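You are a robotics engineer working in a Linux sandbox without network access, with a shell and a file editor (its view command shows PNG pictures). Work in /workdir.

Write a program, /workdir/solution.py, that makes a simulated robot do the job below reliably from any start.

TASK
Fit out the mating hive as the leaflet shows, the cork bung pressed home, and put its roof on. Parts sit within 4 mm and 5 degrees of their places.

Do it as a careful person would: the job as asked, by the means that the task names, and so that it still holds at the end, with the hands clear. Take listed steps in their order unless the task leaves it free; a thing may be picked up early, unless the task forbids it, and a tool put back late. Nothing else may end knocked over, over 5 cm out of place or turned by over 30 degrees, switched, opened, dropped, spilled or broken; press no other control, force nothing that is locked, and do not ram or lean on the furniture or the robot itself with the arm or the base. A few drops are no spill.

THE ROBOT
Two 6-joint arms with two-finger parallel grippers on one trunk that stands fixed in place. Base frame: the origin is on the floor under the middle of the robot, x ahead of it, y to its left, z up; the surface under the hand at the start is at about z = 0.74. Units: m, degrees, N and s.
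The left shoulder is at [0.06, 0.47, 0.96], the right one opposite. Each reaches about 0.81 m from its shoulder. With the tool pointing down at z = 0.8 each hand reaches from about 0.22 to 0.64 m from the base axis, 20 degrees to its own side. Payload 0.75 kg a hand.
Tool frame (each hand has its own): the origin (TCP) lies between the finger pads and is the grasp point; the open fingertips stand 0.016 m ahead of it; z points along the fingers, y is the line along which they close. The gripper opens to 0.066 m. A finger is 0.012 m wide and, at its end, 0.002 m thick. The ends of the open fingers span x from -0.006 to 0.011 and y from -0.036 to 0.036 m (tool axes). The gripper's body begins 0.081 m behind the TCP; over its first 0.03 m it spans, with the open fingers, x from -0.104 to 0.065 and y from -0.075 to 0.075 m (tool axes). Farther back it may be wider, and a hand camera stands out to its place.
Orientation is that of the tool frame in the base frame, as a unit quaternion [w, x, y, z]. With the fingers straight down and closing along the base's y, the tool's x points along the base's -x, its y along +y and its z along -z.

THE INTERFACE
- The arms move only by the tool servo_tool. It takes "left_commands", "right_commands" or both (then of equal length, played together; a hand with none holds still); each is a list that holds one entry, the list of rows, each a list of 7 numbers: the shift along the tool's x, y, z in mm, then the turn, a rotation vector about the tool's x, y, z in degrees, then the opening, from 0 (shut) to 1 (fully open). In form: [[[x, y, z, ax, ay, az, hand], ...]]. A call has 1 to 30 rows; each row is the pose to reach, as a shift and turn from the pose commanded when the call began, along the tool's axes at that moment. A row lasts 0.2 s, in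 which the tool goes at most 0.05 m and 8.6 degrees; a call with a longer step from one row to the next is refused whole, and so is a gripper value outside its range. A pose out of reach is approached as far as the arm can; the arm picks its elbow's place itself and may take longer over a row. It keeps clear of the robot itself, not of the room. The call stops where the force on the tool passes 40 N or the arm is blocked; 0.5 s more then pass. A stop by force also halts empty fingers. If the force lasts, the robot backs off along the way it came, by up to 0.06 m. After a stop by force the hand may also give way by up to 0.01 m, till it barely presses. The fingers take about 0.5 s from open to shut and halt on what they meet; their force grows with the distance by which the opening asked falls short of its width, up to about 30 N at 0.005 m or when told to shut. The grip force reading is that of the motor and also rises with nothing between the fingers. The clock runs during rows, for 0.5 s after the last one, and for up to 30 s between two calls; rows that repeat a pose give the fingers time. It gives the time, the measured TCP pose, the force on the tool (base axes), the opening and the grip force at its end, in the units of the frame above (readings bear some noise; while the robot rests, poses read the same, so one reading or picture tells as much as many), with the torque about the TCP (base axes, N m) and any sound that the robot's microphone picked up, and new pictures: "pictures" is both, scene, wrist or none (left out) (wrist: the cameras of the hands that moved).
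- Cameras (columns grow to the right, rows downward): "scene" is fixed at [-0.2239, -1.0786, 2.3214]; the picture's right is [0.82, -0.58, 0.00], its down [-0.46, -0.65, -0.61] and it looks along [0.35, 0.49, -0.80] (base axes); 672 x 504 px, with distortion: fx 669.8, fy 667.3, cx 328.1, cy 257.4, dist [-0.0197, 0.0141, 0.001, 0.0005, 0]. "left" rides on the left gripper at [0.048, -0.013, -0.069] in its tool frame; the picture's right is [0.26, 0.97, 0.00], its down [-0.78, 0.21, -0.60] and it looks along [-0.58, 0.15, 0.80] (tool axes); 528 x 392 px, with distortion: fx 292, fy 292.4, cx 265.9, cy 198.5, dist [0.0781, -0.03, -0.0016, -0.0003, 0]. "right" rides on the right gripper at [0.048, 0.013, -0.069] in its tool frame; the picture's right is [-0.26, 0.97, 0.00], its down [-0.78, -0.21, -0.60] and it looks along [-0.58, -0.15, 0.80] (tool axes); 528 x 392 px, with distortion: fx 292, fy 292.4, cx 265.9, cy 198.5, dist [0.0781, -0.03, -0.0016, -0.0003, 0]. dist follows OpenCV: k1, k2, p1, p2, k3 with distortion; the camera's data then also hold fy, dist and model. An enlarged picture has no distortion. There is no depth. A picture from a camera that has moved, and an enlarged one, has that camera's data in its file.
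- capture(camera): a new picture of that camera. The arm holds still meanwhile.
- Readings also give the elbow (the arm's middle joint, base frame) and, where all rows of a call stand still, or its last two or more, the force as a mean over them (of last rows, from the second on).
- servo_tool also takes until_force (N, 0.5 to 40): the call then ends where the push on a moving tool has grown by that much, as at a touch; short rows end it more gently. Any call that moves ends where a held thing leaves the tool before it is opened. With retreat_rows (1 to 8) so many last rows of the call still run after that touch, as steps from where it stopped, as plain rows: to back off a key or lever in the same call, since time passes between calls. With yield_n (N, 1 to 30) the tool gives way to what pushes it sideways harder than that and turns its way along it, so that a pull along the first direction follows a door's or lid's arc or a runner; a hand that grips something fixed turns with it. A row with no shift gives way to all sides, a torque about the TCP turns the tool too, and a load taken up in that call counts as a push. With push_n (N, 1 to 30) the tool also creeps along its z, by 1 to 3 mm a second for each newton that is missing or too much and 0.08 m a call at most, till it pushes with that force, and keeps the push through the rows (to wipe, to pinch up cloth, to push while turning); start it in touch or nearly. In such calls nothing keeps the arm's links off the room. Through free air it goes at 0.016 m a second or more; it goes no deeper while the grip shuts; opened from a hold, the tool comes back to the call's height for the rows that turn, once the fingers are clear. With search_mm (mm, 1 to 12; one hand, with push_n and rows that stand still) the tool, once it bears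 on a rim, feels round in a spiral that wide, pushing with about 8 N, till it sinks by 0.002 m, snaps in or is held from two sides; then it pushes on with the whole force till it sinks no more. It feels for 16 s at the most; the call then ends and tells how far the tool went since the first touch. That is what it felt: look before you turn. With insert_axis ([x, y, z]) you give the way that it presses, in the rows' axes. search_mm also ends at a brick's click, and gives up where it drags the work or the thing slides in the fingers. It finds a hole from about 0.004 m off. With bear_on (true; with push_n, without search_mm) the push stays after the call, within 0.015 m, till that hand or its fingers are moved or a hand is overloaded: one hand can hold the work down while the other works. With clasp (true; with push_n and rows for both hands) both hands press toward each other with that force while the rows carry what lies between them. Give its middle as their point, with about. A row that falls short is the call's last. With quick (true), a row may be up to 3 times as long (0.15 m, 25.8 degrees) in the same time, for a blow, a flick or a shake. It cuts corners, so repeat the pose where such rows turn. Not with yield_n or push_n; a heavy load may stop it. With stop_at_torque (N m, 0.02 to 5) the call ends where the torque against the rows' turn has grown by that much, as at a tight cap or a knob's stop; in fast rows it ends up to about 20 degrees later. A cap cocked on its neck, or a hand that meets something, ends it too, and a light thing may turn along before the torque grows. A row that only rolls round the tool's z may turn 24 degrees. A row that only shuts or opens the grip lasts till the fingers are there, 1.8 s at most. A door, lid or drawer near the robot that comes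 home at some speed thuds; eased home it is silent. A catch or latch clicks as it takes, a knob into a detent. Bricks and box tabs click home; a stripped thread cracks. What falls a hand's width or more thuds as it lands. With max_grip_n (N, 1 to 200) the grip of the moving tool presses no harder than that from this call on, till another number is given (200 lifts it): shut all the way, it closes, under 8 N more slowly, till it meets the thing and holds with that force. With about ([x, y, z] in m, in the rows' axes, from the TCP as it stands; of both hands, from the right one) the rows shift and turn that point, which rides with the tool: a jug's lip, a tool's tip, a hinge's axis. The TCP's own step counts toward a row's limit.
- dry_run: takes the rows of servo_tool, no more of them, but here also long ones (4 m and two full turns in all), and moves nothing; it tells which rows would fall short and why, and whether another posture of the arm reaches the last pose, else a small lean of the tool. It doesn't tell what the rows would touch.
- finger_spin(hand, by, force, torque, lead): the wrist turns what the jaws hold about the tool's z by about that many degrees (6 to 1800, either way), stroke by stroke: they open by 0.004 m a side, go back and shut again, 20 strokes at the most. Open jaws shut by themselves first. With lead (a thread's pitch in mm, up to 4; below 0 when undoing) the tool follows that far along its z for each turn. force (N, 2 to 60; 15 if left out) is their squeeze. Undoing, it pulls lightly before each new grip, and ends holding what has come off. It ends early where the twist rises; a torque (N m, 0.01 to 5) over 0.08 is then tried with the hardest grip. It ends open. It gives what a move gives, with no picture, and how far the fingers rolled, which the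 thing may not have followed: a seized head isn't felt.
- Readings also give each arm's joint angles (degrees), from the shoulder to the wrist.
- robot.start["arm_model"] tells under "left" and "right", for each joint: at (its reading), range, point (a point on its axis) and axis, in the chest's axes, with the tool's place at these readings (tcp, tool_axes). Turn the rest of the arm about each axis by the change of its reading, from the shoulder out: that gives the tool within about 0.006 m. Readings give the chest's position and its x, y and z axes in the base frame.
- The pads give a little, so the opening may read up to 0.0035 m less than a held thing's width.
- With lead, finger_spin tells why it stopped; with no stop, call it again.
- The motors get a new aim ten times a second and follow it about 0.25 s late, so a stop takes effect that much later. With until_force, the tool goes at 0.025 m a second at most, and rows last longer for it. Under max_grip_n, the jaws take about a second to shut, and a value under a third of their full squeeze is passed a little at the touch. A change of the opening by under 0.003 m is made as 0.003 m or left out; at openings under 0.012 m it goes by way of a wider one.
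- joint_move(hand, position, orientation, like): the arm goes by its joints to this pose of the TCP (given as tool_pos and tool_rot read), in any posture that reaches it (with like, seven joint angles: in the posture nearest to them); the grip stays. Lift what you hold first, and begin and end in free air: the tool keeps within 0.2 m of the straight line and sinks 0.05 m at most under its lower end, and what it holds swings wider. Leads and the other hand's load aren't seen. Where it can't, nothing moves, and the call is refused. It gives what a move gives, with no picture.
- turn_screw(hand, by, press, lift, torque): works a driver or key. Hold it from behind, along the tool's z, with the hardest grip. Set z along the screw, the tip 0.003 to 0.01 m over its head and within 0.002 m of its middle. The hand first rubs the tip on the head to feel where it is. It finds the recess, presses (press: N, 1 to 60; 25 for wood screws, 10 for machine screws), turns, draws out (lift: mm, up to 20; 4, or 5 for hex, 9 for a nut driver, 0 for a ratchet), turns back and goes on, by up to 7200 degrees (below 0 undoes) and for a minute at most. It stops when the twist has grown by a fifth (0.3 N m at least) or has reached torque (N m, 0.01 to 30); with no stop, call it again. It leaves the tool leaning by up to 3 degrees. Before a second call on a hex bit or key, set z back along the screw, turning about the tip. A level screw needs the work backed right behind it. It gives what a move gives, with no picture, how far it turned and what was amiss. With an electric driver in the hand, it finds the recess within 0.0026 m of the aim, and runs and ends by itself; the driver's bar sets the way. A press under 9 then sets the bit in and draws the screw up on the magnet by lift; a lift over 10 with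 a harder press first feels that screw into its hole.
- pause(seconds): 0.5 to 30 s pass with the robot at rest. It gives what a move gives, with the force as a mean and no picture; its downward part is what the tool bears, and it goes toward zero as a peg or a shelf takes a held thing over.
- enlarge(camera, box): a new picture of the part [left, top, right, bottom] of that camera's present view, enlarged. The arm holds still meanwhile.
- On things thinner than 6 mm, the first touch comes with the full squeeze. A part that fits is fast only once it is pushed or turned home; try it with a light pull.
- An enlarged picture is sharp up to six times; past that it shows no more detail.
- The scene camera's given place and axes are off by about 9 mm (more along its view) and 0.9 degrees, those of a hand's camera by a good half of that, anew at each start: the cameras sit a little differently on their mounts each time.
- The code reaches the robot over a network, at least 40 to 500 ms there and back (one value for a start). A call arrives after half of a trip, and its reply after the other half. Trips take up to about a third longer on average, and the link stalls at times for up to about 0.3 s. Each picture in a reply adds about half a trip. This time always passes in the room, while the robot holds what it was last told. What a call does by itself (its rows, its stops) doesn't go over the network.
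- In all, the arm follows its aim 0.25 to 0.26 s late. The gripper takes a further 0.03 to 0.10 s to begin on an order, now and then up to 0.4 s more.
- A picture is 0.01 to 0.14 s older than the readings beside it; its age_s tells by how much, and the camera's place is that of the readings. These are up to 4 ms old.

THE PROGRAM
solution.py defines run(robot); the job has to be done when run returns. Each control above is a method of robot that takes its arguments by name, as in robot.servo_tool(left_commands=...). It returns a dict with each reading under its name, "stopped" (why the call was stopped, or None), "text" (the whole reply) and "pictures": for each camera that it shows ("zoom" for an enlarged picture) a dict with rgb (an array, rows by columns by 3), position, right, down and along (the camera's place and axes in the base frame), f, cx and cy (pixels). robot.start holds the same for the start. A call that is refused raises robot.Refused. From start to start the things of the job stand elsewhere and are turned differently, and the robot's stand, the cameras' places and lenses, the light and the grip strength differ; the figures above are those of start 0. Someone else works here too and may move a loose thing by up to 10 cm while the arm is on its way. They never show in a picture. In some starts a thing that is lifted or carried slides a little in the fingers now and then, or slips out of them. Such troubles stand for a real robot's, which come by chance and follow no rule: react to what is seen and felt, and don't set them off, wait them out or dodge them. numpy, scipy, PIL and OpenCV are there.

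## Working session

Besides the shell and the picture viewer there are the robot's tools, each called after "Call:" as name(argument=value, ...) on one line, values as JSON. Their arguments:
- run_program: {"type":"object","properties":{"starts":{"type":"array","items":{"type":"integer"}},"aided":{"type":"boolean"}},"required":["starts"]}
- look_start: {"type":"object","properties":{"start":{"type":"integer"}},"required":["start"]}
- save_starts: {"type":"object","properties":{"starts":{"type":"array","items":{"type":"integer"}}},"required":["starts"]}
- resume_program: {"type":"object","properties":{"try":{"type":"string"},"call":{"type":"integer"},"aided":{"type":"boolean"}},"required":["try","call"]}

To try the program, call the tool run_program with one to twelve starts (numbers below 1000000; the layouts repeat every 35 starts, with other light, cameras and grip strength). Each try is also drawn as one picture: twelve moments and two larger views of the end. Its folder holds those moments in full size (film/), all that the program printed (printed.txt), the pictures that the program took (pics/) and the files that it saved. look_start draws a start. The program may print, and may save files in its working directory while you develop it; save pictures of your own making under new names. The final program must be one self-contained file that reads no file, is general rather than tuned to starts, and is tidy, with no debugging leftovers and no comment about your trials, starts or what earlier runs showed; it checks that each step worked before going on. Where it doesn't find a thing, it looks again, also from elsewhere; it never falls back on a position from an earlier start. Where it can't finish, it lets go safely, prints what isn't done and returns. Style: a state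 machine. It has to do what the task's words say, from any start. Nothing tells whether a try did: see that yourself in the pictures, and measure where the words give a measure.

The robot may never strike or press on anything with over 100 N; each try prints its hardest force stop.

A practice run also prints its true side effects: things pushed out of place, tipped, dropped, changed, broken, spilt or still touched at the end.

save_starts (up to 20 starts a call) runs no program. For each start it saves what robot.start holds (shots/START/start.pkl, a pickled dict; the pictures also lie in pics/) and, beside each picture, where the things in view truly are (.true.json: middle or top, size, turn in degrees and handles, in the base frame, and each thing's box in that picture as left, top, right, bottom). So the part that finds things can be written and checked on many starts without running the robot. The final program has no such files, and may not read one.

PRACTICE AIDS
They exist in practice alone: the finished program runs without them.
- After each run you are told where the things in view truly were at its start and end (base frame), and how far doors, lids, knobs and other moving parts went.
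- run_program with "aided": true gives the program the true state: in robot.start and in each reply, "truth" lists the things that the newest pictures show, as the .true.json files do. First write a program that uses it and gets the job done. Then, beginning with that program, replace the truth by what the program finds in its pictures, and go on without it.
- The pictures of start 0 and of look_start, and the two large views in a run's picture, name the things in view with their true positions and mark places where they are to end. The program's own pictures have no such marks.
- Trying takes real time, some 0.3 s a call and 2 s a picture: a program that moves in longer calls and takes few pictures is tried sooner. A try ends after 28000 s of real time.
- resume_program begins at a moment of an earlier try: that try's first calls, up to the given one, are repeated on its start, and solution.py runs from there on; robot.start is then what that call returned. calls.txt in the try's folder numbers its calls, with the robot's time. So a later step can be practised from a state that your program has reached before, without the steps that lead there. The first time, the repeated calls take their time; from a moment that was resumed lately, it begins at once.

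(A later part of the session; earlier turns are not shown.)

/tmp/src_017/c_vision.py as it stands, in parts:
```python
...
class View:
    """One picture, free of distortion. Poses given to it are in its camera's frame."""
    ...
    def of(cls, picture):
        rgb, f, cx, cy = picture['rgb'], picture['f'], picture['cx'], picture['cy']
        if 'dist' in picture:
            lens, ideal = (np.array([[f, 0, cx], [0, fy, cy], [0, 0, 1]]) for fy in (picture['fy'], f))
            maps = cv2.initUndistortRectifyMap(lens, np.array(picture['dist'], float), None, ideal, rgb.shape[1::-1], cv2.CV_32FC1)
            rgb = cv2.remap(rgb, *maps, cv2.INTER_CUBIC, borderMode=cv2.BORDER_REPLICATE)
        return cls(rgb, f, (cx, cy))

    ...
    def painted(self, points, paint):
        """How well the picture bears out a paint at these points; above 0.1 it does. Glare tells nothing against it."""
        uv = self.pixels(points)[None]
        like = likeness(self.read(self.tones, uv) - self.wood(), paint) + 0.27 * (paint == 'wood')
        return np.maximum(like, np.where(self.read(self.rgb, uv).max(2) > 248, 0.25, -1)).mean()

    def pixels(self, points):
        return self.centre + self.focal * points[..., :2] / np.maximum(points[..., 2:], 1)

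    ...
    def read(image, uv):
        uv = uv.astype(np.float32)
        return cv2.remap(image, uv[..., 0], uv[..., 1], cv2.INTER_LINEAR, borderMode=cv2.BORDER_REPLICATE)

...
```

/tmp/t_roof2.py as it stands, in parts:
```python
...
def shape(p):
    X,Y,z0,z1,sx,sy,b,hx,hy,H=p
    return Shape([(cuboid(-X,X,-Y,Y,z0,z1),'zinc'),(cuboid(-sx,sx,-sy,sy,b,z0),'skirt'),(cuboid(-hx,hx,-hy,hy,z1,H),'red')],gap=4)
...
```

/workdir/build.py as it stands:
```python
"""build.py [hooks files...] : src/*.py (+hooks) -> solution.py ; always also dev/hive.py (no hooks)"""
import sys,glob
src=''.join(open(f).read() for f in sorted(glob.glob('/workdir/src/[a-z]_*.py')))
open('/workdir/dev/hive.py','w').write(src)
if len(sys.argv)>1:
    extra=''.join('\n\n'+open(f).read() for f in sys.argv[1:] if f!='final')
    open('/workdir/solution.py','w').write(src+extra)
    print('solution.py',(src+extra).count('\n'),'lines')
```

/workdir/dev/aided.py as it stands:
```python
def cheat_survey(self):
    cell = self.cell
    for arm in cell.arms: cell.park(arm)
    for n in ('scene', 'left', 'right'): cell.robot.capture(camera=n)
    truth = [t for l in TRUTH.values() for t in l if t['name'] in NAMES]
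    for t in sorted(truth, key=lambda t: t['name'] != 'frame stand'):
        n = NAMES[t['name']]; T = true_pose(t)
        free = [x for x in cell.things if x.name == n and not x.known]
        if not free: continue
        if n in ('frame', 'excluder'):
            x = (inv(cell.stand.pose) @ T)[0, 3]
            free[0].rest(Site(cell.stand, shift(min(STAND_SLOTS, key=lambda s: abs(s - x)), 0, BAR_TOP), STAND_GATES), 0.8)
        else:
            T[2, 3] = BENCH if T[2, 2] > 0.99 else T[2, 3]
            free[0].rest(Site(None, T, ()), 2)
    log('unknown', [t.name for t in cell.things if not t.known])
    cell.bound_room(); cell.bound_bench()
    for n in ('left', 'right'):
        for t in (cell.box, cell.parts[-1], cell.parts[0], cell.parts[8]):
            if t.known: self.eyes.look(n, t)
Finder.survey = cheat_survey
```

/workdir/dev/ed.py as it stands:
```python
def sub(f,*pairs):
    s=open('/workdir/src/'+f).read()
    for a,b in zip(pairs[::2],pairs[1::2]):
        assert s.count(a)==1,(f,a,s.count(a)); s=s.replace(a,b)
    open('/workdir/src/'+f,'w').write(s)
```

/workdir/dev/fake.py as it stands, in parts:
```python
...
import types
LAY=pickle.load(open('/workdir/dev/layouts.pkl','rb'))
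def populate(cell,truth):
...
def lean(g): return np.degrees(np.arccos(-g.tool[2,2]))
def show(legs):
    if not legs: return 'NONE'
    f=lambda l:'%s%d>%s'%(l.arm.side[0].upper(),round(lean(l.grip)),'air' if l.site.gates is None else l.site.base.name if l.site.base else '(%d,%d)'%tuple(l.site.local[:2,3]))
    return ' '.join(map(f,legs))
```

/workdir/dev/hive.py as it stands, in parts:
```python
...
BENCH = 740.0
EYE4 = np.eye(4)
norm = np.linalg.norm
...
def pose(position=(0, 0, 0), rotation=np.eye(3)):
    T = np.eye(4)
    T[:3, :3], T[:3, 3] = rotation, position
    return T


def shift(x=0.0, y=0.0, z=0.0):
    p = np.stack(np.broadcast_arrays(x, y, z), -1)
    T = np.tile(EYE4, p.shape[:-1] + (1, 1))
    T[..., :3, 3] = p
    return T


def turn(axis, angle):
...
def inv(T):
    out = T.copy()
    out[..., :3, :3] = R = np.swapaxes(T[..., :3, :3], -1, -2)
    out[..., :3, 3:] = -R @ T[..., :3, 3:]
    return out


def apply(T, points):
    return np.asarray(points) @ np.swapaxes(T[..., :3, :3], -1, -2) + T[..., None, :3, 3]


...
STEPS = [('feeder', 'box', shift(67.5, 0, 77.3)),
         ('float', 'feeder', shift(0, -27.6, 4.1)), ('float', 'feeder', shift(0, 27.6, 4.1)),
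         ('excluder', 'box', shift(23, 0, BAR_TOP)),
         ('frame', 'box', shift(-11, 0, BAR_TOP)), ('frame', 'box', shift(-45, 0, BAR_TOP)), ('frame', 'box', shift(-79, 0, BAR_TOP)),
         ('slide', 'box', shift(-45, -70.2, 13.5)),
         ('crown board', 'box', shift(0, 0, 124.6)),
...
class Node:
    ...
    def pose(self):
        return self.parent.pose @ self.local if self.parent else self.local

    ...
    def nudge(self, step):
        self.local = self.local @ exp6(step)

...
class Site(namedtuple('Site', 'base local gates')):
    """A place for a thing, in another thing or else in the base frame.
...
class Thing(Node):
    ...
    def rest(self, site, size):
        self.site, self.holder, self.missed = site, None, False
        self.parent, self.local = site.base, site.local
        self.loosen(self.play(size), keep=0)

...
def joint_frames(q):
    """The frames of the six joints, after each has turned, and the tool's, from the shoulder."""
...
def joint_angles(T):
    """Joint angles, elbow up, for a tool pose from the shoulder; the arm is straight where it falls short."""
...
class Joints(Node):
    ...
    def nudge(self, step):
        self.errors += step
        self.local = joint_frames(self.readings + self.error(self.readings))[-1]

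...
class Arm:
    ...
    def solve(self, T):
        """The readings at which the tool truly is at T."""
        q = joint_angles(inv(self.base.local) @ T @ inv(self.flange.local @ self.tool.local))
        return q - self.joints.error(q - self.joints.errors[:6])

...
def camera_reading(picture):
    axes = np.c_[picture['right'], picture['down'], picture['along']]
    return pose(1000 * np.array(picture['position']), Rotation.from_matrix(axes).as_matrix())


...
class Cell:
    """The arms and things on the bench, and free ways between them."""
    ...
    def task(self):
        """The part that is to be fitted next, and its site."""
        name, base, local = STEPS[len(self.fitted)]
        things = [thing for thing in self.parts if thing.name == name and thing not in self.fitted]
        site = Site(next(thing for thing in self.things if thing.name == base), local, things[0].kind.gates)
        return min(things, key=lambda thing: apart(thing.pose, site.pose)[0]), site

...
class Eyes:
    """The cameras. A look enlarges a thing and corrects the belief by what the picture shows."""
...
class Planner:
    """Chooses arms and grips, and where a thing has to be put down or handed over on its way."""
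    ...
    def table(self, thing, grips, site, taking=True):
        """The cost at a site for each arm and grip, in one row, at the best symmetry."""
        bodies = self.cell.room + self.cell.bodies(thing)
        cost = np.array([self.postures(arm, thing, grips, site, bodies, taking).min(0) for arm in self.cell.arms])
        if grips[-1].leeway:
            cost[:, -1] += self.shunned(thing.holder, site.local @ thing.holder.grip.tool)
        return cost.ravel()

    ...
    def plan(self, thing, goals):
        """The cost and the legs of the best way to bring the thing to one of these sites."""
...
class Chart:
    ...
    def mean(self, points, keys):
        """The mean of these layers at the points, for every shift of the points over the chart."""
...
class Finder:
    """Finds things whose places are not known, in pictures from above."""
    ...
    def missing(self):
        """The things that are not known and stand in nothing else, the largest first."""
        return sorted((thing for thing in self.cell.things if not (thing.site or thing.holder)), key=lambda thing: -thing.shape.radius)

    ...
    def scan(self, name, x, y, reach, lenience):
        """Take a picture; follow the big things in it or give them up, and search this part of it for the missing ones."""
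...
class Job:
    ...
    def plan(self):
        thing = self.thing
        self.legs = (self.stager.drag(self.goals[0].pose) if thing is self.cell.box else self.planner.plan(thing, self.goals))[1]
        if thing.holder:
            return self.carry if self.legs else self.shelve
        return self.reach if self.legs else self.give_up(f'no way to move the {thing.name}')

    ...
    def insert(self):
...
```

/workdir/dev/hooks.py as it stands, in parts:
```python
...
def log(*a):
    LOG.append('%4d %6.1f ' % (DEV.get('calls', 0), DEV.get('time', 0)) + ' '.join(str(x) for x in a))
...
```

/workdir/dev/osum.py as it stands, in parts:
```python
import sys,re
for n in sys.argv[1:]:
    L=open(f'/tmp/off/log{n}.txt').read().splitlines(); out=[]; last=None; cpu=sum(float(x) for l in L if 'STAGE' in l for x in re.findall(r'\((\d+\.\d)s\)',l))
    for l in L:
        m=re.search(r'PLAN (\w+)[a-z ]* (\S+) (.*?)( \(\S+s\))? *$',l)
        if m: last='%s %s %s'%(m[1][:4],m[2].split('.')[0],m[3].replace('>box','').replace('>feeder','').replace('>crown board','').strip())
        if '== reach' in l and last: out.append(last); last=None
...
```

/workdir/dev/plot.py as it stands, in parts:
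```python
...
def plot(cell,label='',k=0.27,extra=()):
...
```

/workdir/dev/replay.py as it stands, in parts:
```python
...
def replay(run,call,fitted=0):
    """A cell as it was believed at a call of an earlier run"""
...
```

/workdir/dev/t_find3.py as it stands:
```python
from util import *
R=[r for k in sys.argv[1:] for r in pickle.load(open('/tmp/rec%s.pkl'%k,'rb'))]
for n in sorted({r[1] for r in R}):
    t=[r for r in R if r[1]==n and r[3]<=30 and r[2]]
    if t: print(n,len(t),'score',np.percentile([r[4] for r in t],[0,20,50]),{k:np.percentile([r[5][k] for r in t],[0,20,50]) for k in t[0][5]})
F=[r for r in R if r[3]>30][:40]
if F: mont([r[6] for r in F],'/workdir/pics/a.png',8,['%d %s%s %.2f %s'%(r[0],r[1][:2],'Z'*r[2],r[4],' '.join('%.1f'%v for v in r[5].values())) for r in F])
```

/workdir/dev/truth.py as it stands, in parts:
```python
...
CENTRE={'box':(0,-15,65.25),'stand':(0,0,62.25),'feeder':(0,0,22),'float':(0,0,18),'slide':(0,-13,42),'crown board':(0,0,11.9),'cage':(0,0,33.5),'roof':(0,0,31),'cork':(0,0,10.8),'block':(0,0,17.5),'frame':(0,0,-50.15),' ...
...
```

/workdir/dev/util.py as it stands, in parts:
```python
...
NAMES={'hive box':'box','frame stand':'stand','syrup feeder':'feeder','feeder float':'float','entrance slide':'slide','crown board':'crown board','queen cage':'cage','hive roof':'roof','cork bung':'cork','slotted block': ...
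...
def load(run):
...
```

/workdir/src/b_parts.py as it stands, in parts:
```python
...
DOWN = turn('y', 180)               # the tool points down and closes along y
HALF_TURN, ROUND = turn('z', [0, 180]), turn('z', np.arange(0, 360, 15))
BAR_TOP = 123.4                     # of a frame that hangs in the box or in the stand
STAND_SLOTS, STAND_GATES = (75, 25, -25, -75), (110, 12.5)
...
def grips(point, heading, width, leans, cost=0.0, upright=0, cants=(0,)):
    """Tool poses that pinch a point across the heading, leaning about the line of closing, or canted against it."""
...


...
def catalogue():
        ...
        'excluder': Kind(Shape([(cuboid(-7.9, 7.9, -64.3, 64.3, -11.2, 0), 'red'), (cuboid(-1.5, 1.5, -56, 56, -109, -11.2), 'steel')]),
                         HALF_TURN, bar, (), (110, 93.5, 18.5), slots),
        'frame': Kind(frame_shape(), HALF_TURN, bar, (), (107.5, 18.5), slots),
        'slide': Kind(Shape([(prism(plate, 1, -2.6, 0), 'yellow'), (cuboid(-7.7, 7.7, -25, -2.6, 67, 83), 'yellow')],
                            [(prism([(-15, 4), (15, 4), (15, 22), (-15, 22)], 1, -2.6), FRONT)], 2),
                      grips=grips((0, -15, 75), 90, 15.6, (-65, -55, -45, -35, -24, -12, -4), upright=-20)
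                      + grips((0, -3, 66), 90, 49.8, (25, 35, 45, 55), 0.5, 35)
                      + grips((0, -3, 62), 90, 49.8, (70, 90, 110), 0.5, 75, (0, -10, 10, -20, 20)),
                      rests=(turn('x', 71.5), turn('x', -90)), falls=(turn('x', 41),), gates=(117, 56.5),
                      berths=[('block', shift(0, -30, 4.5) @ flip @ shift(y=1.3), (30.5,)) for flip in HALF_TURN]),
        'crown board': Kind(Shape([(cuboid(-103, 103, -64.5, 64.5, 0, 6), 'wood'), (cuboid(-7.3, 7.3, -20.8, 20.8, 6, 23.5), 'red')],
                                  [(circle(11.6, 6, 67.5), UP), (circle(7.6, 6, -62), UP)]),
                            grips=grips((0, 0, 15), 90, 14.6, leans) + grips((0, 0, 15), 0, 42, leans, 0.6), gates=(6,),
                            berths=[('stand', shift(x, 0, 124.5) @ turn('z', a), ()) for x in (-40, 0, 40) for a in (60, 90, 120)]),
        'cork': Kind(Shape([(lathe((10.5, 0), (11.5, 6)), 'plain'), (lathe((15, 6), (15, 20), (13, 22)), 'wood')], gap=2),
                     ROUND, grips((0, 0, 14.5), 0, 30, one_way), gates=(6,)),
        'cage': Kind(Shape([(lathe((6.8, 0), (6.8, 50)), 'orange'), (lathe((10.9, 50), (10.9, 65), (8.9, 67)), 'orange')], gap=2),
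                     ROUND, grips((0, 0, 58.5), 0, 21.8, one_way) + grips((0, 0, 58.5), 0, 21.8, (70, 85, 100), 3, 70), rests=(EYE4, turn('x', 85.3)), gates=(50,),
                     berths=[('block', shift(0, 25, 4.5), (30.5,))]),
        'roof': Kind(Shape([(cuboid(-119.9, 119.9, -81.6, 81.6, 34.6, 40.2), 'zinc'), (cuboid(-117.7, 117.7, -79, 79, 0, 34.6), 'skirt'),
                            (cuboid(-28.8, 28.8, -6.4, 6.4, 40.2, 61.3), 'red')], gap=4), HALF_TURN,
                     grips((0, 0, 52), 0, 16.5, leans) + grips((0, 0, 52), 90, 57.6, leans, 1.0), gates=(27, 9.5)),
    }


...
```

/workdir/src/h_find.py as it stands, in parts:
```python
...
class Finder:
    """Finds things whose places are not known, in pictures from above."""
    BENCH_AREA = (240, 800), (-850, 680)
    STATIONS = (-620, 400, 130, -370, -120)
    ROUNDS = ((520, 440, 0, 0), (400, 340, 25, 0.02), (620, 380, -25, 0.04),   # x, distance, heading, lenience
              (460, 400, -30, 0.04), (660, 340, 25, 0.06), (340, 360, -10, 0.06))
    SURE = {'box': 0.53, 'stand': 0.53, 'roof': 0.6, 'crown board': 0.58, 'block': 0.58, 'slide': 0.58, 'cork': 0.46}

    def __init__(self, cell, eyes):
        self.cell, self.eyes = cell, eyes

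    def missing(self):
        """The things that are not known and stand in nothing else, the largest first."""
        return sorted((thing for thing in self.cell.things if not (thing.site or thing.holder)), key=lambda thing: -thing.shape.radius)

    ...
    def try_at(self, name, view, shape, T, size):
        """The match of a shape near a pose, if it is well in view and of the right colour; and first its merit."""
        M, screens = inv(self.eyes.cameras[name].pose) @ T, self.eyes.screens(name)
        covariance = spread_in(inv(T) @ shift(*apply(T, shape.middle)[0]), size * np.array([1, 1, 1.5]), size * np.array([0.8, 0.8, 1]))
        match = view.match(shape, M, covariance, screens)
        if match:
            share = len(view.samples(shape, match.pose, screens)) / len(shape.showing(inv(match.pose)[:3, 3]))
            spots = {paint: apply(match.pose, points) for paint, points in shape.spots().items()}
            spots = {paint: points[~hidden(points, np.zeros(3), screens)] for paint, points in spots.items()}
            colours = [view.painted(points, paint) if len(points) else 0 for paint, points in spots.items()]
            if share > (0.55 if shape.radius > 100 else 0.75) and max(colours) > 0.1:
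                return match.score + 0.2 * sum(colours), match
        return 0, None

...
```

```bash
cd /workdir && python3 - <<'E'
import sys; sys.path.insert(0,'/workdir/dev')
from ed import sub
sub('c_vision.py',
"""above 0.1 it does. Glare tells nothing against it.\"\"\"""","""above 0.1 it does. A pale paint may show as glare.\"\"\"""",
"""        return np.maximum(like, np.where(self.read(self.rgb, uv).max(2) > 248, 0.25, -1)).mean()
""","""        glare = 0.25 if paint in ('wood', 'zinc', 'white') else 0
        return np.maximum(like, np.where(self.read(self.rgb, uv).max(2) > 248, glare, -1)).mean()
""")
sub('b_parts.py',"falls=(turn('x', 41),), gates=(117, 56.5),","falls=tuple(turn('x', [56, 41, 25, -60])), gates=(117, 56.5),",
"""                     ROUND, grips((0, 0, 58.5), 0, 21.8, one_way) + grips((0, 0, 58.5), 0, 21.8, (70, 85, 100), 3, 70), rests=(EYE4, turn('x', 85.3)), gates=(50,),
                     berths=""","""                     ROUND, grips((0, 0, 58.5), 0, 21.8, one_way) + grips((0, 0, 58.5), 0, 21.8, (70, 85, 100), 3, 70),
                     rests=(EYE4, turn('x', 85.3)), falls=(turn('x', 55),), gates=(50,), berths=""")
E
python3 build.py; cat > dev/t_scan.py <<'E'
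"""t_scan.py RUN pic... : run Finder.scan on raw overview pictures of a run (zoom = upsampled crop)"""
from fake import *
import json
run=sys.argv[1]; n=int(run.split('start')[-1]); d='/workdir/runs/%s/pics/'%run
def pic(f):
    p=json.load(open(d+f+'.json')); p['rgb']=cv2.imread(d+f+'.png')[...,::-1].copy(); return p
cell=Cell(types.SimpleNamespace(start=pickle.load(open(f'/workdir/shots/{n%35}/start.pkl','rb')))); eyes=Eyes(cell); F=Finder(cell,eyes)
truth=[t for c,tr in pickle.load(open('/workdir/runs/%s/log.pkl'%run,'rb'))['history'][:60] for t in tr]
for th,x in zip(cell.parts[3:7],STAND_SLOTS): th.rest(Site(cell.stand,shift(x,0,BAR_TOP),STAND_GATES),.8)
_try=F.try_at
def try_at(name,view,shape,T,size):
    r=_try(name,view,shape,T,size)
    if r[1] and len(shape.solids)==2 and shape.marks and shape.radius<60: W=eyes.cameras[name].pose@r[1].pose; print('    ',size,'%.2f %.2f'%(r[0],r[1].score),apply(W,shape.middle)[0].round(),'tilt %.0f'%np.degrees(np.arctan2(W[2,1],W[2,2])),'yaw %.0f'%np.degrees(np.arctan2(W[1,0],W[0,0])))
    return r
F.try_at=try_at
for f in sys.argv[2:]:
    p=pic(f); side=f.split('_')[1]; arm=cell.arms[side=='right']; C=camera_reading(p); full=View.of(p)
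    arm.joints.readings=joint_angles(inv(arm.shoulder)@C@inv(arm.mount)); arm.joints.nudge(0)
    arm.other.joints.readings=arm.other.solve(shift(240,560*arm.other.sign,1080)@turn('y',-15)@DOWN); arm.other.joints.nudge(0)
    def shoot(name,points=None,margin=0):
        if points is None: return full
        uv=full.pixels(points); c=(uv.min(0)+uv.max(0))/2; k=min(3,380/(np.ptp(uv,axis=0).max()+30)); k=max(k,1)
        A=np.array([[k,0,264-k*c[0]],[0,k,196-k*c[1]]]); return View(cv2.warpAffine(full.rgb,A,(528,392),flags=cv2.INTER_CUBIC,borderMode=cv2.BORDER_REPLICATE),full.focal*k,k*full.centre+A[:,2])
    eyes.shoot=shoot; x,y=(C[:3,3]+C[:3,2]*(BENCH-C[2,3])/C[2,2])[:2]; t0=time.time(); before=set(F.missing()); F.scan(side,x,y,300,0)
    for th in before-set(F.missing()):
        m=apply(th.pose,CENTRE[th.name])[0]; ts=[t for t in truth if NAMES[t['name']]==th.name]
        t=min(ts,key=lambda t:norm(np.array(t['centre'])*1000-m)) if ts else None
        print(f,th.name,t and (m-np.array(t['centre'])*1000).round(),t and t['tilt'],'%.0f'%np.degrees(np.arccos(th.pose[2,2])))
    print(f,'%.0fs'%(time.time()-t0),[t.name for t in F.missing()])
E
cd dev; python3 t_scan.py 017_start122 022_right 044_right
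```

```text
     2.8 0.56 0.42 [ 305. -393.  766.] tilt 41 yaw 93Traceback (most recent call last):
  File "/workdir/dev/t_scan.py", line 26, in <module>
    m=apply(th.pose,CENTRE[th.name])[0]; ts=[t for t in truth if NAMES[t['name']]==th.name]
                                                                 ~~~~~^^^^^^^^^^^
KeyError: 'straw skep'
```

```bash
cd /workdir/dev && sed -i "s/NAMES\[t\['name'\]\]==th.name/NAMES.get(t['name'])==th.name/" t_scan.py && python3 t_scan.py 017_start122 022_right 044_right 028_right
```

```text
     2.8 0.56 0.42 [ 305. -393.  766.] tilt 41 yaw 93
022_right float [-1.  3. -0.] 0 0
022_right roof [-0. -0.  0.] 0 0
022_right cage [-1.  1.  0.] 0 0
022_right 17s ['box', 'stand', 'crown board', 'block', 'feeder', 'slide', 'float', 'cork']
     2.8 0.80 0.63 [ 299. -389.  759.] tilt 55 yaw 91
     2.8 0.61 0.47 [ 293. -378.  745.] tilt 72 yaw -4
     2.8 0.56 0.43 [ 287. -389.  745.] tilt 73 yaw 87
     1.5 0.77 0.61 [ 299. -388.  761.] tilt 55 yaw 91
     3 0.54 0.41 [ 302. -387.  746.] tilt 74 yaw 91
     3 0.37 0.24 [ 295. -386.  755.] tilt -89 yaw 93
     3 0.45 0.29 [ 295. -389.  756.] tilt -88 yaw -89
     3 0.67 0.51 [ 303. -389.  765.] tilt 46 yaw 89
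     3 0.49 0.32 [ 299. -390.  774.] tilt -64 yaw -91
044_right slide [ 0.  2. -4.] 52 55
044_right float [3. 2. 0.] 0 0
044_right 7s ['box', 'stand', 'crown board', 'block', 'feeder', 'cork']
028_right box [ 5. -2.  0.] 0 0
028_right 7s ['stand', 'crown board', 'block', 'feeder', 'cork']
```

```bash
cd /workdir && python3 - <<'E'
import sys; sys.path.insert(0,'/workdir/dev')
from ed import sub
sub('h_find.py',"(0.55 if shape.radius > 100 else 0.75)","(0.55 if shape.radius > 60 else 0.75)")
E
python3 build.py; cd dev; sed -i "s/if r\[1\] and len(shape.solids)==2 and shape.marks and shape.radius<60:/if r[1] and shape.marks and shape.radius<70:/; s/print('    ',size,/print('    ',len(shape.solids),size,/" t_scan.py; python3 t_scan.py 017_start122 044_right 022_right 044_right
```

```text
     4 2.8 0.53 0.48 [ 394. -373.  768.] tilt 1 yaw 85
     2 2.8 0.76 0.59 [ 302. -359.  759.] tilt 58 yaw 86
     2 2.8 0.51 0.39 [ 287. -355.  747.] tilt 71 yaw 87
     2 2.8 0.49 0.37 [ 297. -348.  743.] tilt 72 yaw -4
     2 2.8 0.66 0.49 [ 311. -361.  768.] tilt 42 yaw 82
     2 1.5 0.71 0.55 [ 301. -358.  759.] tilt 58 yaw 86
     2 3 0.57 0.41 [ 293. -358.  749.] tilt 69 yaw 86
     2 3 0.42 0.31 [ 297. -360.  746.] tilt 72 yaw -100
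     2 3 0.33 0.23 [ 298. -360.  756.] tilt -90 yaw 82
     2 3 0.48 0.32 [ 298. -358.  756.] tilt -92 yaw -96
     2 3 0.68 0.52 [ 307. -360.  768.] tilt 46 yaw 84
     2 3 0.43 0.26 [ 303. -360.  771.] tilt -60 yaw -95
044_right cage [-8.  6.  0.] 0 0
044_right float [-6. 12.  0.] 0 0
044_right 9s ['box', 'roof', 'stand', 'crown board', 'block', 'feeder', 'slide', 'float', 'cork']
     4 2.8 0.54 0.49 [ 386. -394.  762.] tilt 2 yaw 89
     4 2.8 0.53 0.51 [ 335. -394.  759.] tilt -2 yaw -91
     2 2.8 0.67 0.54 [ 292. -389.  756.] tilt 56 yaw 91
     2 2.8 0.38 0.36 [ 356. -379.  776.] tilt 25 yaw -91
     2 1.5 0.70 0.57 [ 291. -389.  757.] tilt 54 yaw 89
     2 3 0.49 0.39 [ 294. -389.  743.] tilt 74 yaw 90
     2 3 0.26 0.22 [ 287. -389.  745.] tilt 73 yaw -90
     2 3 0.20 0.14 [ 285. -387.  757.] tilt -90 yaw 93
     2 3 0.40 0.27 [ 283. -388.  759.] tilt -93 yaw -89
     2 3 0.24 0.21 [ 290. -388.  756.] tilt 56 yaw -90
     2 3 0.57 0.43 [ 298. -390.  760.] tilt 47 yaw 89
     2 3 0.37 0.30 [ 282. -387.  784.] tilt 27 yaw 90
     2 3 0.21 0.15 [ 292. -386.  771.] tilt -60 yaw 91
     2 3 0.42 0.29 [ 295. -390.  772.] tilt -62 yaw -90
022_right roof [-4.  0. -0.] 0 0
022_right 10s ['box', 'stand', 'crown board', 'block', 'feeder', 'slide', 'float', 'cork']
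     4 2.8 0.54 0.49 [ 388. -393.  762.] tilt -3 yaw 88
     4 2.8 0.61 0.56 [ 337. -391.  760.] tilt -0 yaw -91
     4 1.5 0.60 0.55 [ 337. -391.  760.] tilt -0 yaw -91
     2 2.8 0.79 0.62 [ 295. -386.  760.] tilt 56 yaw 91
     2 2.8 0.64 0.50 [ 290. -375.  745.] tilt 72 yaw -4
     2 1.5 0.76 0.59 [ 295. -385.  760.] tilt 55 yaw 91
     2 3 0.54 0.41 [ 298. -385.  745.] tilt 75 yaw 90
     2 3 0.43 0.28 [ 291. -386.  754.] tilt -91 yaw -89
     2 3 0.68 0.52 [ 300. -386.  766.] tilt 47 yaw 89
     2 3 0.51 0.35 [ 295. -385.  775.] tilt -64 yaw -92
044_right float [-1.  5.  0.] 0 0
044_right slide [-4.  4. -5.] 52 55
044_right 7s ['box', 'stand', 'crown board', 'block', 'feeder', 'cork']
```

```bash
cd /workdir && python3 - <<'E'
import sys; sys.path.insert(0,'/workdir/dev')
from ed import sub
sub('h_find.py',"'block': 0.58, 'slide': 0.58,","'block': 0.56, 'slide': 0.54,")
E
python3 build.py; cd dev; sed -n 1,22p t_find.py
```

```text
from util import *
import types
def survey_data(s,run='012'):
    D=pickle.load(open(f'/workdir/runs/{run}_start{s}/log.pkl','rb'))['data']; tail=D.pop()
    truth={}
    for d in D:
        for t in d['truth'] or []: truth[t['name'],tuple(np.round(t['centre'],2))]=t
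    cell=Cell(types.SimpleNamespace(start=tail['start']))
    for a,m in zip(cell.arms,tail['mounts']): a.camera.local=m
    return cell,D,[t for t in truth.values() if t['name'] in NAMES]
def pose_arms(cell,d):
    for a,q in zip(cell.arms,d['q']): a.read(a.shoulder@joint_frames(q)[-1])
if __name__=='__main__':
  for s in map(int,sys.argv[1:]):
    cell,D,truth=survey_data(s); eyes=Eyes(cell); K={t.name:t for t in cell.things}
    st=K['stand'].shape; fr=K['frame'].shape
    loaded=Shape(st.solids+[(apply(shift(x,0,BAR_TOP),c),p) for x in STAND_SLOTS for c,p in (K['excluder'].shape if x==75 else fr).solids],gap=4)
    out={}; t0=time.time()
    for d in D:
        if d['tag'][0]!='full' or d['camera']=='scene': continue
        pose_arms(cell,d); view=view_of(d); C=eyes.cameras[d['camera']].pose; screens=eyes.screens(d['camera']); y=d['tag'][1]
        charts={st:Chart(view,C,screens,((260,740),(y-260,y+260)),st) for st in (1.7,4)}
```

```bash
cd /workdir/dev && python3 - <<'E'
s=open('t_find.py').read()
s=s.replace("a.read(a.shoulder@joint_frames(q)[-1])","a.joints.readings=np.array(q); a.joints.nudge(0)")
open('t_find.py','w').write(s)
E
export OMP_NUM_THREADS=1 OPENBLAS_NUM_THREADS=1; (python3 t_find2.py 35 36 38 40 41 42 > /tmp/f1.txt 2>&1 &) ; python3 t_find2.py 44 45 48 49 52 54 > /tmp/f2.txt 2>&1; sleep 15; cat /tmp/f1.txt /tmp/f2.txt | cut -c1-330
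```

```text
35 60s ['stand [ 4. -2.  0.] 180deg', 'slide MISSING'] 
      cage 0.55/0.46 FALSE
36 56s ['stand [-0.  0.  0.] 180deg'] 
      stand 0.55/0.52 FALSE, stand 0.53/0.50 FALSE, feede 0.58/0.48 FALSE
38 42s ['stand [ 2. -2.  0.] 180deg'] 
      roof 0.65/0.62 FALSE, stand 0.55/0.52 FALSE, stand 0.49/0.50 FALSE
40 47s ['box [ 9. -9.  0.] 1deg', 'stand [3. 1. 0.] 180deg', 'slide [  8. -11.  -0.] 2deg', 'cork [ 11. -10.  -0.] 1deg'] 
      stand 0.63/0.56 FALSE, stand 0.53/0.49 FALSE, corkZ 0.42/0.39
41 40s ['stand [-8. -2.  0.] 180deg'] 
      stand 0.61/0.54 FALSE
44 37s ['stand [-3. -1.  0.] 179deg'] 
      block 0.53/0.50 FALSE, stand 0.61/0.58 FALSE, stand 0.55/0.51 FALSE, stand 0.59/0.57 FALSE
45 44s ['stand [ 3. -2.  0.] 180deg', 'cage MISSING'] 
      corkZ 0.50/0.45, corkZ 0.51/0.46
48 56s ['box MISSING', 'stand [-2. -6.  0.] 180deg', 'slide MISSING', 'cage MISSING'] 
      roof 0.68/0.62 FALSE, stand 0.57/0.52 FALSE, stand 0.57/0.53 FALSE, feedeZ 0.61/0.52, cageZ 0.54/0.49, cork 0.42/0.40 FALSE
49 45s ['stand [ 4. -2.  0.] 180deg'] 
      feede 0.61/0.55 FALSE, feede 0.56/0.49 FALSE, slideZ 0.54/0.46, stand 0.60/0.55 FALSE, stand 0.55/0.54 FALSE
52 49s ['stand [-7.  1.  0.] 180deg', 'block MISSING'] 
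      cageZ 0.56/0.47, stand 0.57/0.51 FALSE, stand 0.63/0.62 FALSE, stand 0.50/0.50 FALSE, blockZ 0.54/0.51
54 30s ['stand [7. 2. 0.] 180deg'] 
      
```

```bash
cd /workdir/dev && python3 t_find3.py 35 44; python3 - <<'E'
import pickle
R=[r for k in (35,44) for r in pickle.load(open('/tmp/rec%s.pkl'%k,'rb'))]
for r in R:
    if r[3]>45 and r[4]>.5: print(r[0],r[1],r[2],'%.2f'%r[4],r[5])
E
```

```text
block 12 score [0.51 0.71 0.76] {'wood': array([-0.24, -0.15, -0.11])}
box 10 score [0.57 0.59 0.61] {'wood': array([-0.21, -0.18, -0.16]), 'green': array([0.17, 0.2 , 0.26])}
cage 11 score [0.49 0.57 0.61] {'orange': array([0.18, 0.45, 0.62])}
cork 15 score [0.39 0.48 0.53] {'wood': array([-0.09, -0.05, -0.01])}
crown board 12 score [0.68 0.71 0.73] {'wood': array([-0.13, -0.03,  0.01]), 'red': array([-0.04,  0.53,  0.56])}
feeder 12 score [0.52 0.57 0.62] {'white': array([0.31, 0.39, 0.44])}
float 23 score [0.55 0.58 0.61] {'wood': array([-0.14, -0.09, -0.06])}
roof 12 score [0.67 0.69 0.71] {'zinc': array([0.74, 0.78, 0.8 ]), 'red': array([0.16, 0.26, 0.4 ])}
slide 11 score [0.46 0.62 0.71] {'yellow': array([0.39, 0.65, 0.7 ])}
stand 12 score [0.6  0.62 0.65] {'wood': array([-0.22, -0.18, -0.15]), 'red': array([-0.16,  0.13,  0.45])}
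36 stand False 0.52 {'wood': -0.09, 'red': -0.08}
36 stand False 0.50 {'wood': -0.1, 'red': -0.21}
38 roof False 0.62 {'zinc': 0.03, 'red': -0.0}
38 stand False 0.52 {'wood': -0.11, 'red': 0.03}
38 stand False 0.50 {'wood': -0.16, 'red': -0.18}
40 roof False 0.53 {'zinc': 0.79, 'red': -0.28}
40 roof False 0.50 {'zinc': 0.75, 'red': -0.25}
40 stand False 0.56 {'wood': -0.17, 'red': 0.25}
41 stand False 0.54 {'wood': -0.2, 'red': 0.25}
44 roof False 0.53 {'zinc': -0.03, 'red': 0.03}
44 block False 0.50 {'wood': -0.3}
44 stand False 0.58 {'wood': -0.1, 'red': -0.03}
44 stand False 0.51 {'wood': -0.1, 'red': 0.01}
44 stand False 0.57 {'wood': -0.12, 'red': -0.2}
48 roof False 0.62 {'zinc': 0.26, 'red': -0.13}
48 stand False 0.52 {'wood': -0.24, 'red': -0.13}
48 stand False 0.53 {'wood': -0.2, 'red': -0.3}
49 feeder False 0.55 {'white': 0.3}
49 stand False 0.55 {'wood': -0.09, 'red': -0.07}
49 stand False 0.54 {'wood': -0.09, 'red': -0.19}
52 stand False 0.51 {'wood': -0.14, 'red': 0.15}
52 stand False 0.62 {'wood': -0.17, 'red': -0.16}
```

```bash
cd /workdir && python3 - <<'E'
import sys; sys.path.insert(0,'/workdir/dev')
from ed import sub
sub('h_find.py',"'roof': 0.6,","'roof': 0.64,")
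E
python3 build.py dev/truth.py dev/hooks.py dev/aided.py; cd dev; export OMP_NUM_THREADS=1 OPENBLAS_NUM_THREADS=1; (timeout 560 python3 offline.py 4 > /tmp/o1.txt 2>&1 &); timeout 560 python3 offline.py 16 > /tmp/o2.txt 2>&1; cat /tmp/o1.txt /tmp/o2.txt; python3 osum.py 4 16
```

```text
solution.py 2209 lines
The hive is fitted out and roofed.
fitted 12 troubles 0 calls 329 cpu 206
4 692.5999999999997
Not done: slide, crown board, cork, cage, roof (no way to move the slide).
fitted 7 troubles 0 calls 198 cpu 279
16 441.6999999999994
4 stager 129s floa 0 R0>(430,-580) | floa 0 R0>(430,-360) | cage 0 R0>(390,-300) | feed 15 R35>(330,-100) R0 | DRAG | feed 15 R35>(550,-580) R0 | feed 0 R0 | floa 0 R0 | floa 0 R0 | excl 11 L35>air R24 | fram 2 L45 | fram 2 L35 | fram 5 L35 | slid 8 R45>block R12 | slid 1 R12 | crow 9 L0>stand R45 | crow 3 R45 | cork 3 R35 | cage 0 R0 | roof 0 R0
16 stager 187s feed 0 R24 | floa 0 R24 | floa 3 R35 | cork 0 R0>(410,-620) | excl 11 L35>air R24 | DRAG | excl 11 L35>air R24 | fram 9 L35>air R35 | fram 9 L35>air R35 | fram 13 L35>air R24 | !!== give_up slide no way to move the slide 
```

```bash
cd /workdir && python3 build.py && grep -n "STAGE\|PLAN slide\|unknown" /tmp/off/log16.txt | tail -22 | cut -c1-150; cat dev/plot.py; cat dev/study7.py
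```

```text
3:   5    8.4 unknown ['block']
5:   5    8.4 STAGE (array([ 480., -320.]), ['feeder', 'float', 'float', 'cork']) (19.1s)
28:  21   43.0 STAGE (array([ 460., -260.]), ['float', 'cork']) (13.6s)
51:  38   75.5 STAGE (array([ 460., -260.]), ['cork']) (14.3s)
84:  55  115.6 STAGE (array([ 460., -340.]), ['cork']) (51.6s)
112:  69  143.6 STAGE (array([ 460., -280.]), []) (48.5s)
125:  80  170.9 STAGE None (7.6s)
169: 111  240.0 STAGE None 
208: 139  303.6 STAGE None 
247: 167  367.0 STAGE None 
285: 196  430.9 PLAN slide inf NONE (9.8s)
286: 196  430.9 PLAN slide inf NONE (9.7s)
287: 196  430.9 PLAN slide inf NONE (9.3s)
288: 196  430.9 PLAN slide inf NONE (9.5s)
289: 196  430.9 STAGE None (32.6s)
290: 196  430.9 PLAN slide inf NONE (9.6s)
from fake import *
def plot(cell,label='',k=0.27,extra=()):
    im=np.full((int(620*k),int(1500*k),3),255,np.uint8)
    px=lambda p:np.c_[(650-p[:,1])*k,(820-p[:,0])*k].astype(np.int32)
    col={'box':(0,160,0),'stand':(120,160,200),'block':(60,90,140),'feeder':(200,200,200),'float':(0,140,255),'slide':(0,220,220),'crown board':(150,190,230),'cork':(0,0,255),'cage':(255,0,255),'roof':(150,110,90),'frame':(0,90,160),'excluder':(0,0,180)}
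    for y in(470,-470):
        for r in(600,700): cv2.circle(im,tuple(px(np.array([[60,y]]))[0].tolist()),int(r*k),(225,225,225),1)
    for t in cell.things:
        if t.known: cv2.fillConvexPoly(im,cv2.convexHull(px(apply(t.pose,t.shape.corners))),col[t.name])
    f=px(apply(cell.box.pose,[(-45,-85,0),(67,0,0)])); cv2.circle(im,tuple(f[0].tolist()),3,(0,255,255),-1); cv2.circle(im,tuple(f[1].tolist()),3,(255,255,255),-1)
    for T in extra: cv2.polylines(im,[cv2.convexHull(px(apply(T,cell.box.shape.corners)))],True,(0,0,0),1)
    cv2.putText(im,label,(3,14),0,.5,(0,0,0),1); im[:,-1]=0; im[-1]=0
    return im
if __name__=='__main__':
    ims=[plot(make(s),str(s)) for s in range(20)]
    cv2.imwrite('/workdir/pics/a.png',np.vstack([np.hstack(ims[i:i+4]) for i in range(0,20,4)]))
from plot import *
s,k=int(sys.argv[1]),int(sys.argv[2])
cell=make(s); P=Planner(cell); S=Stager(cell,P)
for i in range(k): t,site=cell.task(); t.rest(site,1); cell.fitted.append(t)
t,site=cell.task(); print(t.name,t.pose[:3,3],cell.box.pose[:3,3])
for arm in cell.arms:
  for gi,g in enumerate(t.kind.grips):
    tools=t.pose@t.kind.symmetry@g.tool
    cost,q=P.reach(arm,tools,45)
    for si in np.flatnonzero(np.isfinite(cost)):
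        balls=arm.balls(q[:,si],min(g.width+9,66))
        gaps={n:clearance(*balls,b,20.).min() for n,b in [('room',cell.room)]+[(x.name,[(x.shape,x.pose)]) for x in cell.things if x.known]}
        w=min(gaps,key=gaps.get)
        if gaps[w]>-25: print(arm.side,gi,'lean %.0f'%lean(g),'dir',(-tools[si,:2,2]).round(2),'strain %.1f'%cost[si],q[0,si].round(0),{n:round(v,1) for n,v in gaps.items() if v<4})
```

```bash
cd /workdir/dev && cat > t_slide.py <<'E'
from replay import *
cell=replay('017_start121',446,0)
for t in cell.parts[:7]:
    name,base,local=STEPS[len(cell.fitted)]; t.rest(Site(next(x for x in cell.things if x.name==base),local,()),1); cell.fitted.append(t)
print(cell.corner,[(t.name,t.pose[:2,3].round()) for t in cell.things if t.known and not t.bases])
P=Planner(cell); t,site=cell.task(); t0=time.time(); c,legs=P.plan(t,[site]); print(c,show(legs),time.time()-t0)
G=list(t.kind.grips); tab=P.table(t,G,t.whereabouts); print([('LR'[k//len(G)],k%len(G),round(lean(G[k%len(G)])),round(tab[k],1)) for k in np.flatnonzero(np.isfinite(tab))])
tab=P.table(t,G,site,False); print([('LR'[k//len(G)],k%len(G),round(lean(G[k%len(G)])),round(tab[k],1)) for k in np.flatnonzero(np.isfinite(tab))])
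cv2.imwrite('/workdir/pics/a.png',plot(cell,'',0.6))
E
python3 t_slide.py
```

```text
[ 341.41 -677.16] [('box', array([ 507., -341.])), ('stand', array([515., 101.])), ('block', array([ 457., -508.])), ('slide', array([ 366., -524.])), ('crown board', array([527., 371.])), ('cork', array([ 436., -148.])), ('cage', array([ 731., -294.])), ('roof', array([ 672., -536.]))]
23.858189145454965 R90>(411,-77) L45>air R35>block R4>box 10.731349468231201
[('R', np.int64(22), 70, np.float64(41.6)), ('R', np.int64(24), 70, np.float64(59.3)), ('R', np.int64(26), 70, np.float64(2.9)), ('R', np.int64(32), 90, np.float64(0.0)), ('R', np.int64(33), 90, np.float64(0.0)), ('R', np.int64(34), 90, np.float64(33.7)), ('R', np.int64(35), 90, np.float64(39.0)), ('R', np.int64(36), 90, np.float64(1.3)), ('R', np.int64(37), 90, np.float64(1.4)), ('R', np.int64(40), 90, np.float64(3.3)), ('R', np.int64(42), 110, np.float64(2.3)), ('R', np.int64(43), 110, np.float64(1.7)), ('R', np.int64(46), 110, np.float64(1.0)), ('R', np.int64(47), 110, np.float64(1.7)), ('R', np.int64(50), 109, np.float64(2.4))]
[('R', np.int64(12), 4, np.float64(56.1)), ('R', np.int64(13), 4, np.float64(0.7))]
```

View /workdir/pics/a.png

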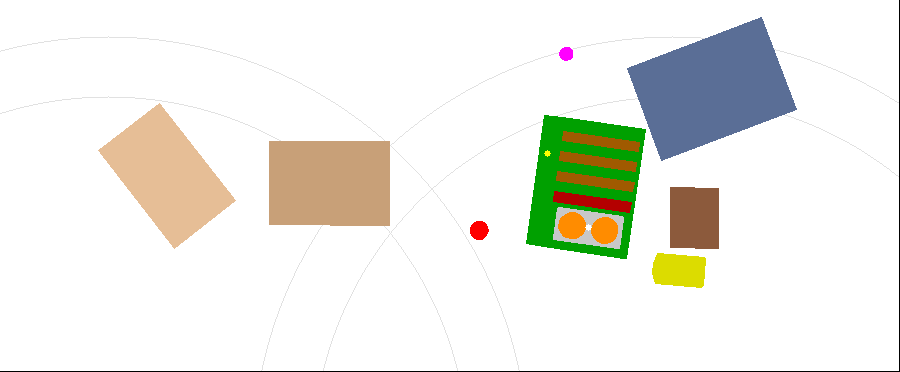

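```bash
cd /workdir && wc -l src/*.py && ls dev runs | head -120
```

```text
   220 src/a_geometry.py
   125 src/b_parts.py
   221 src/c_vision.py
   135 src/d_belief.py
   312 src/e_arm.py
   268 src/f_cell.py
   233 src/g_plan.py
   203 src/h_find.py
   344 src/j_job.py
  2061 total
dev:
aided.py
bench.py
bench2.py
c1.py
c10.py
c11.py
c12.py
c13.py
c14.py
c2.py
c3.py
c4.py
c5.py
c6.py
c7.py
c8.py
c9.py
e1.py
e2.py
e3.py
e4.py
e5.py
ed.py
fake.py
fit008.pkl
geo.py
hive.py
hooks.py
k1.py
k2.py
kin.py
kin2.py
layouts.pkl
lib0.py
mklay.py
offline.py
osum.py
plot.py
replay.py
study1.py
study2.py
study3.py
study4.py
study5.py
study6.py
study7.py
study8.py
t_cal.py
t_cal2.py
t_cal3.py
t_cal4.py
t_edge.py
t_find.py
t_find2.py
t_find3.py
t_fingers.py
t_jump.py
t_read.py
t_read2.py
t_read3.py
t_read4.py
t_roof.py
t_roof0.py
t_scale.py
t_scan.py
t_slide.py
t_tones.py
t_vent.py
truth.py
util.py
vis.py
x_collect.py

runs:
002_start0
003_start0
004_start1
006_start4
007_start11
007_start15
007_start8
008_start39
008_start4
009_start1
009_start2
009_start37
010_start11
010_start8
011_start8
012_start35
012_start36
012_start38
012_start40
012_start41
012_start42
012_start44
012_start45
012_start48
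012_start49
012_start52
012_start54
013_start10
013_start3
013_start43
013_start5
013_start53
013_start7
015_start70
015_start71
015_start72
015_start73
015_start74
015_start75
015_start76
015_start77
015_start78
015_start79
015_start80
015_start81
```

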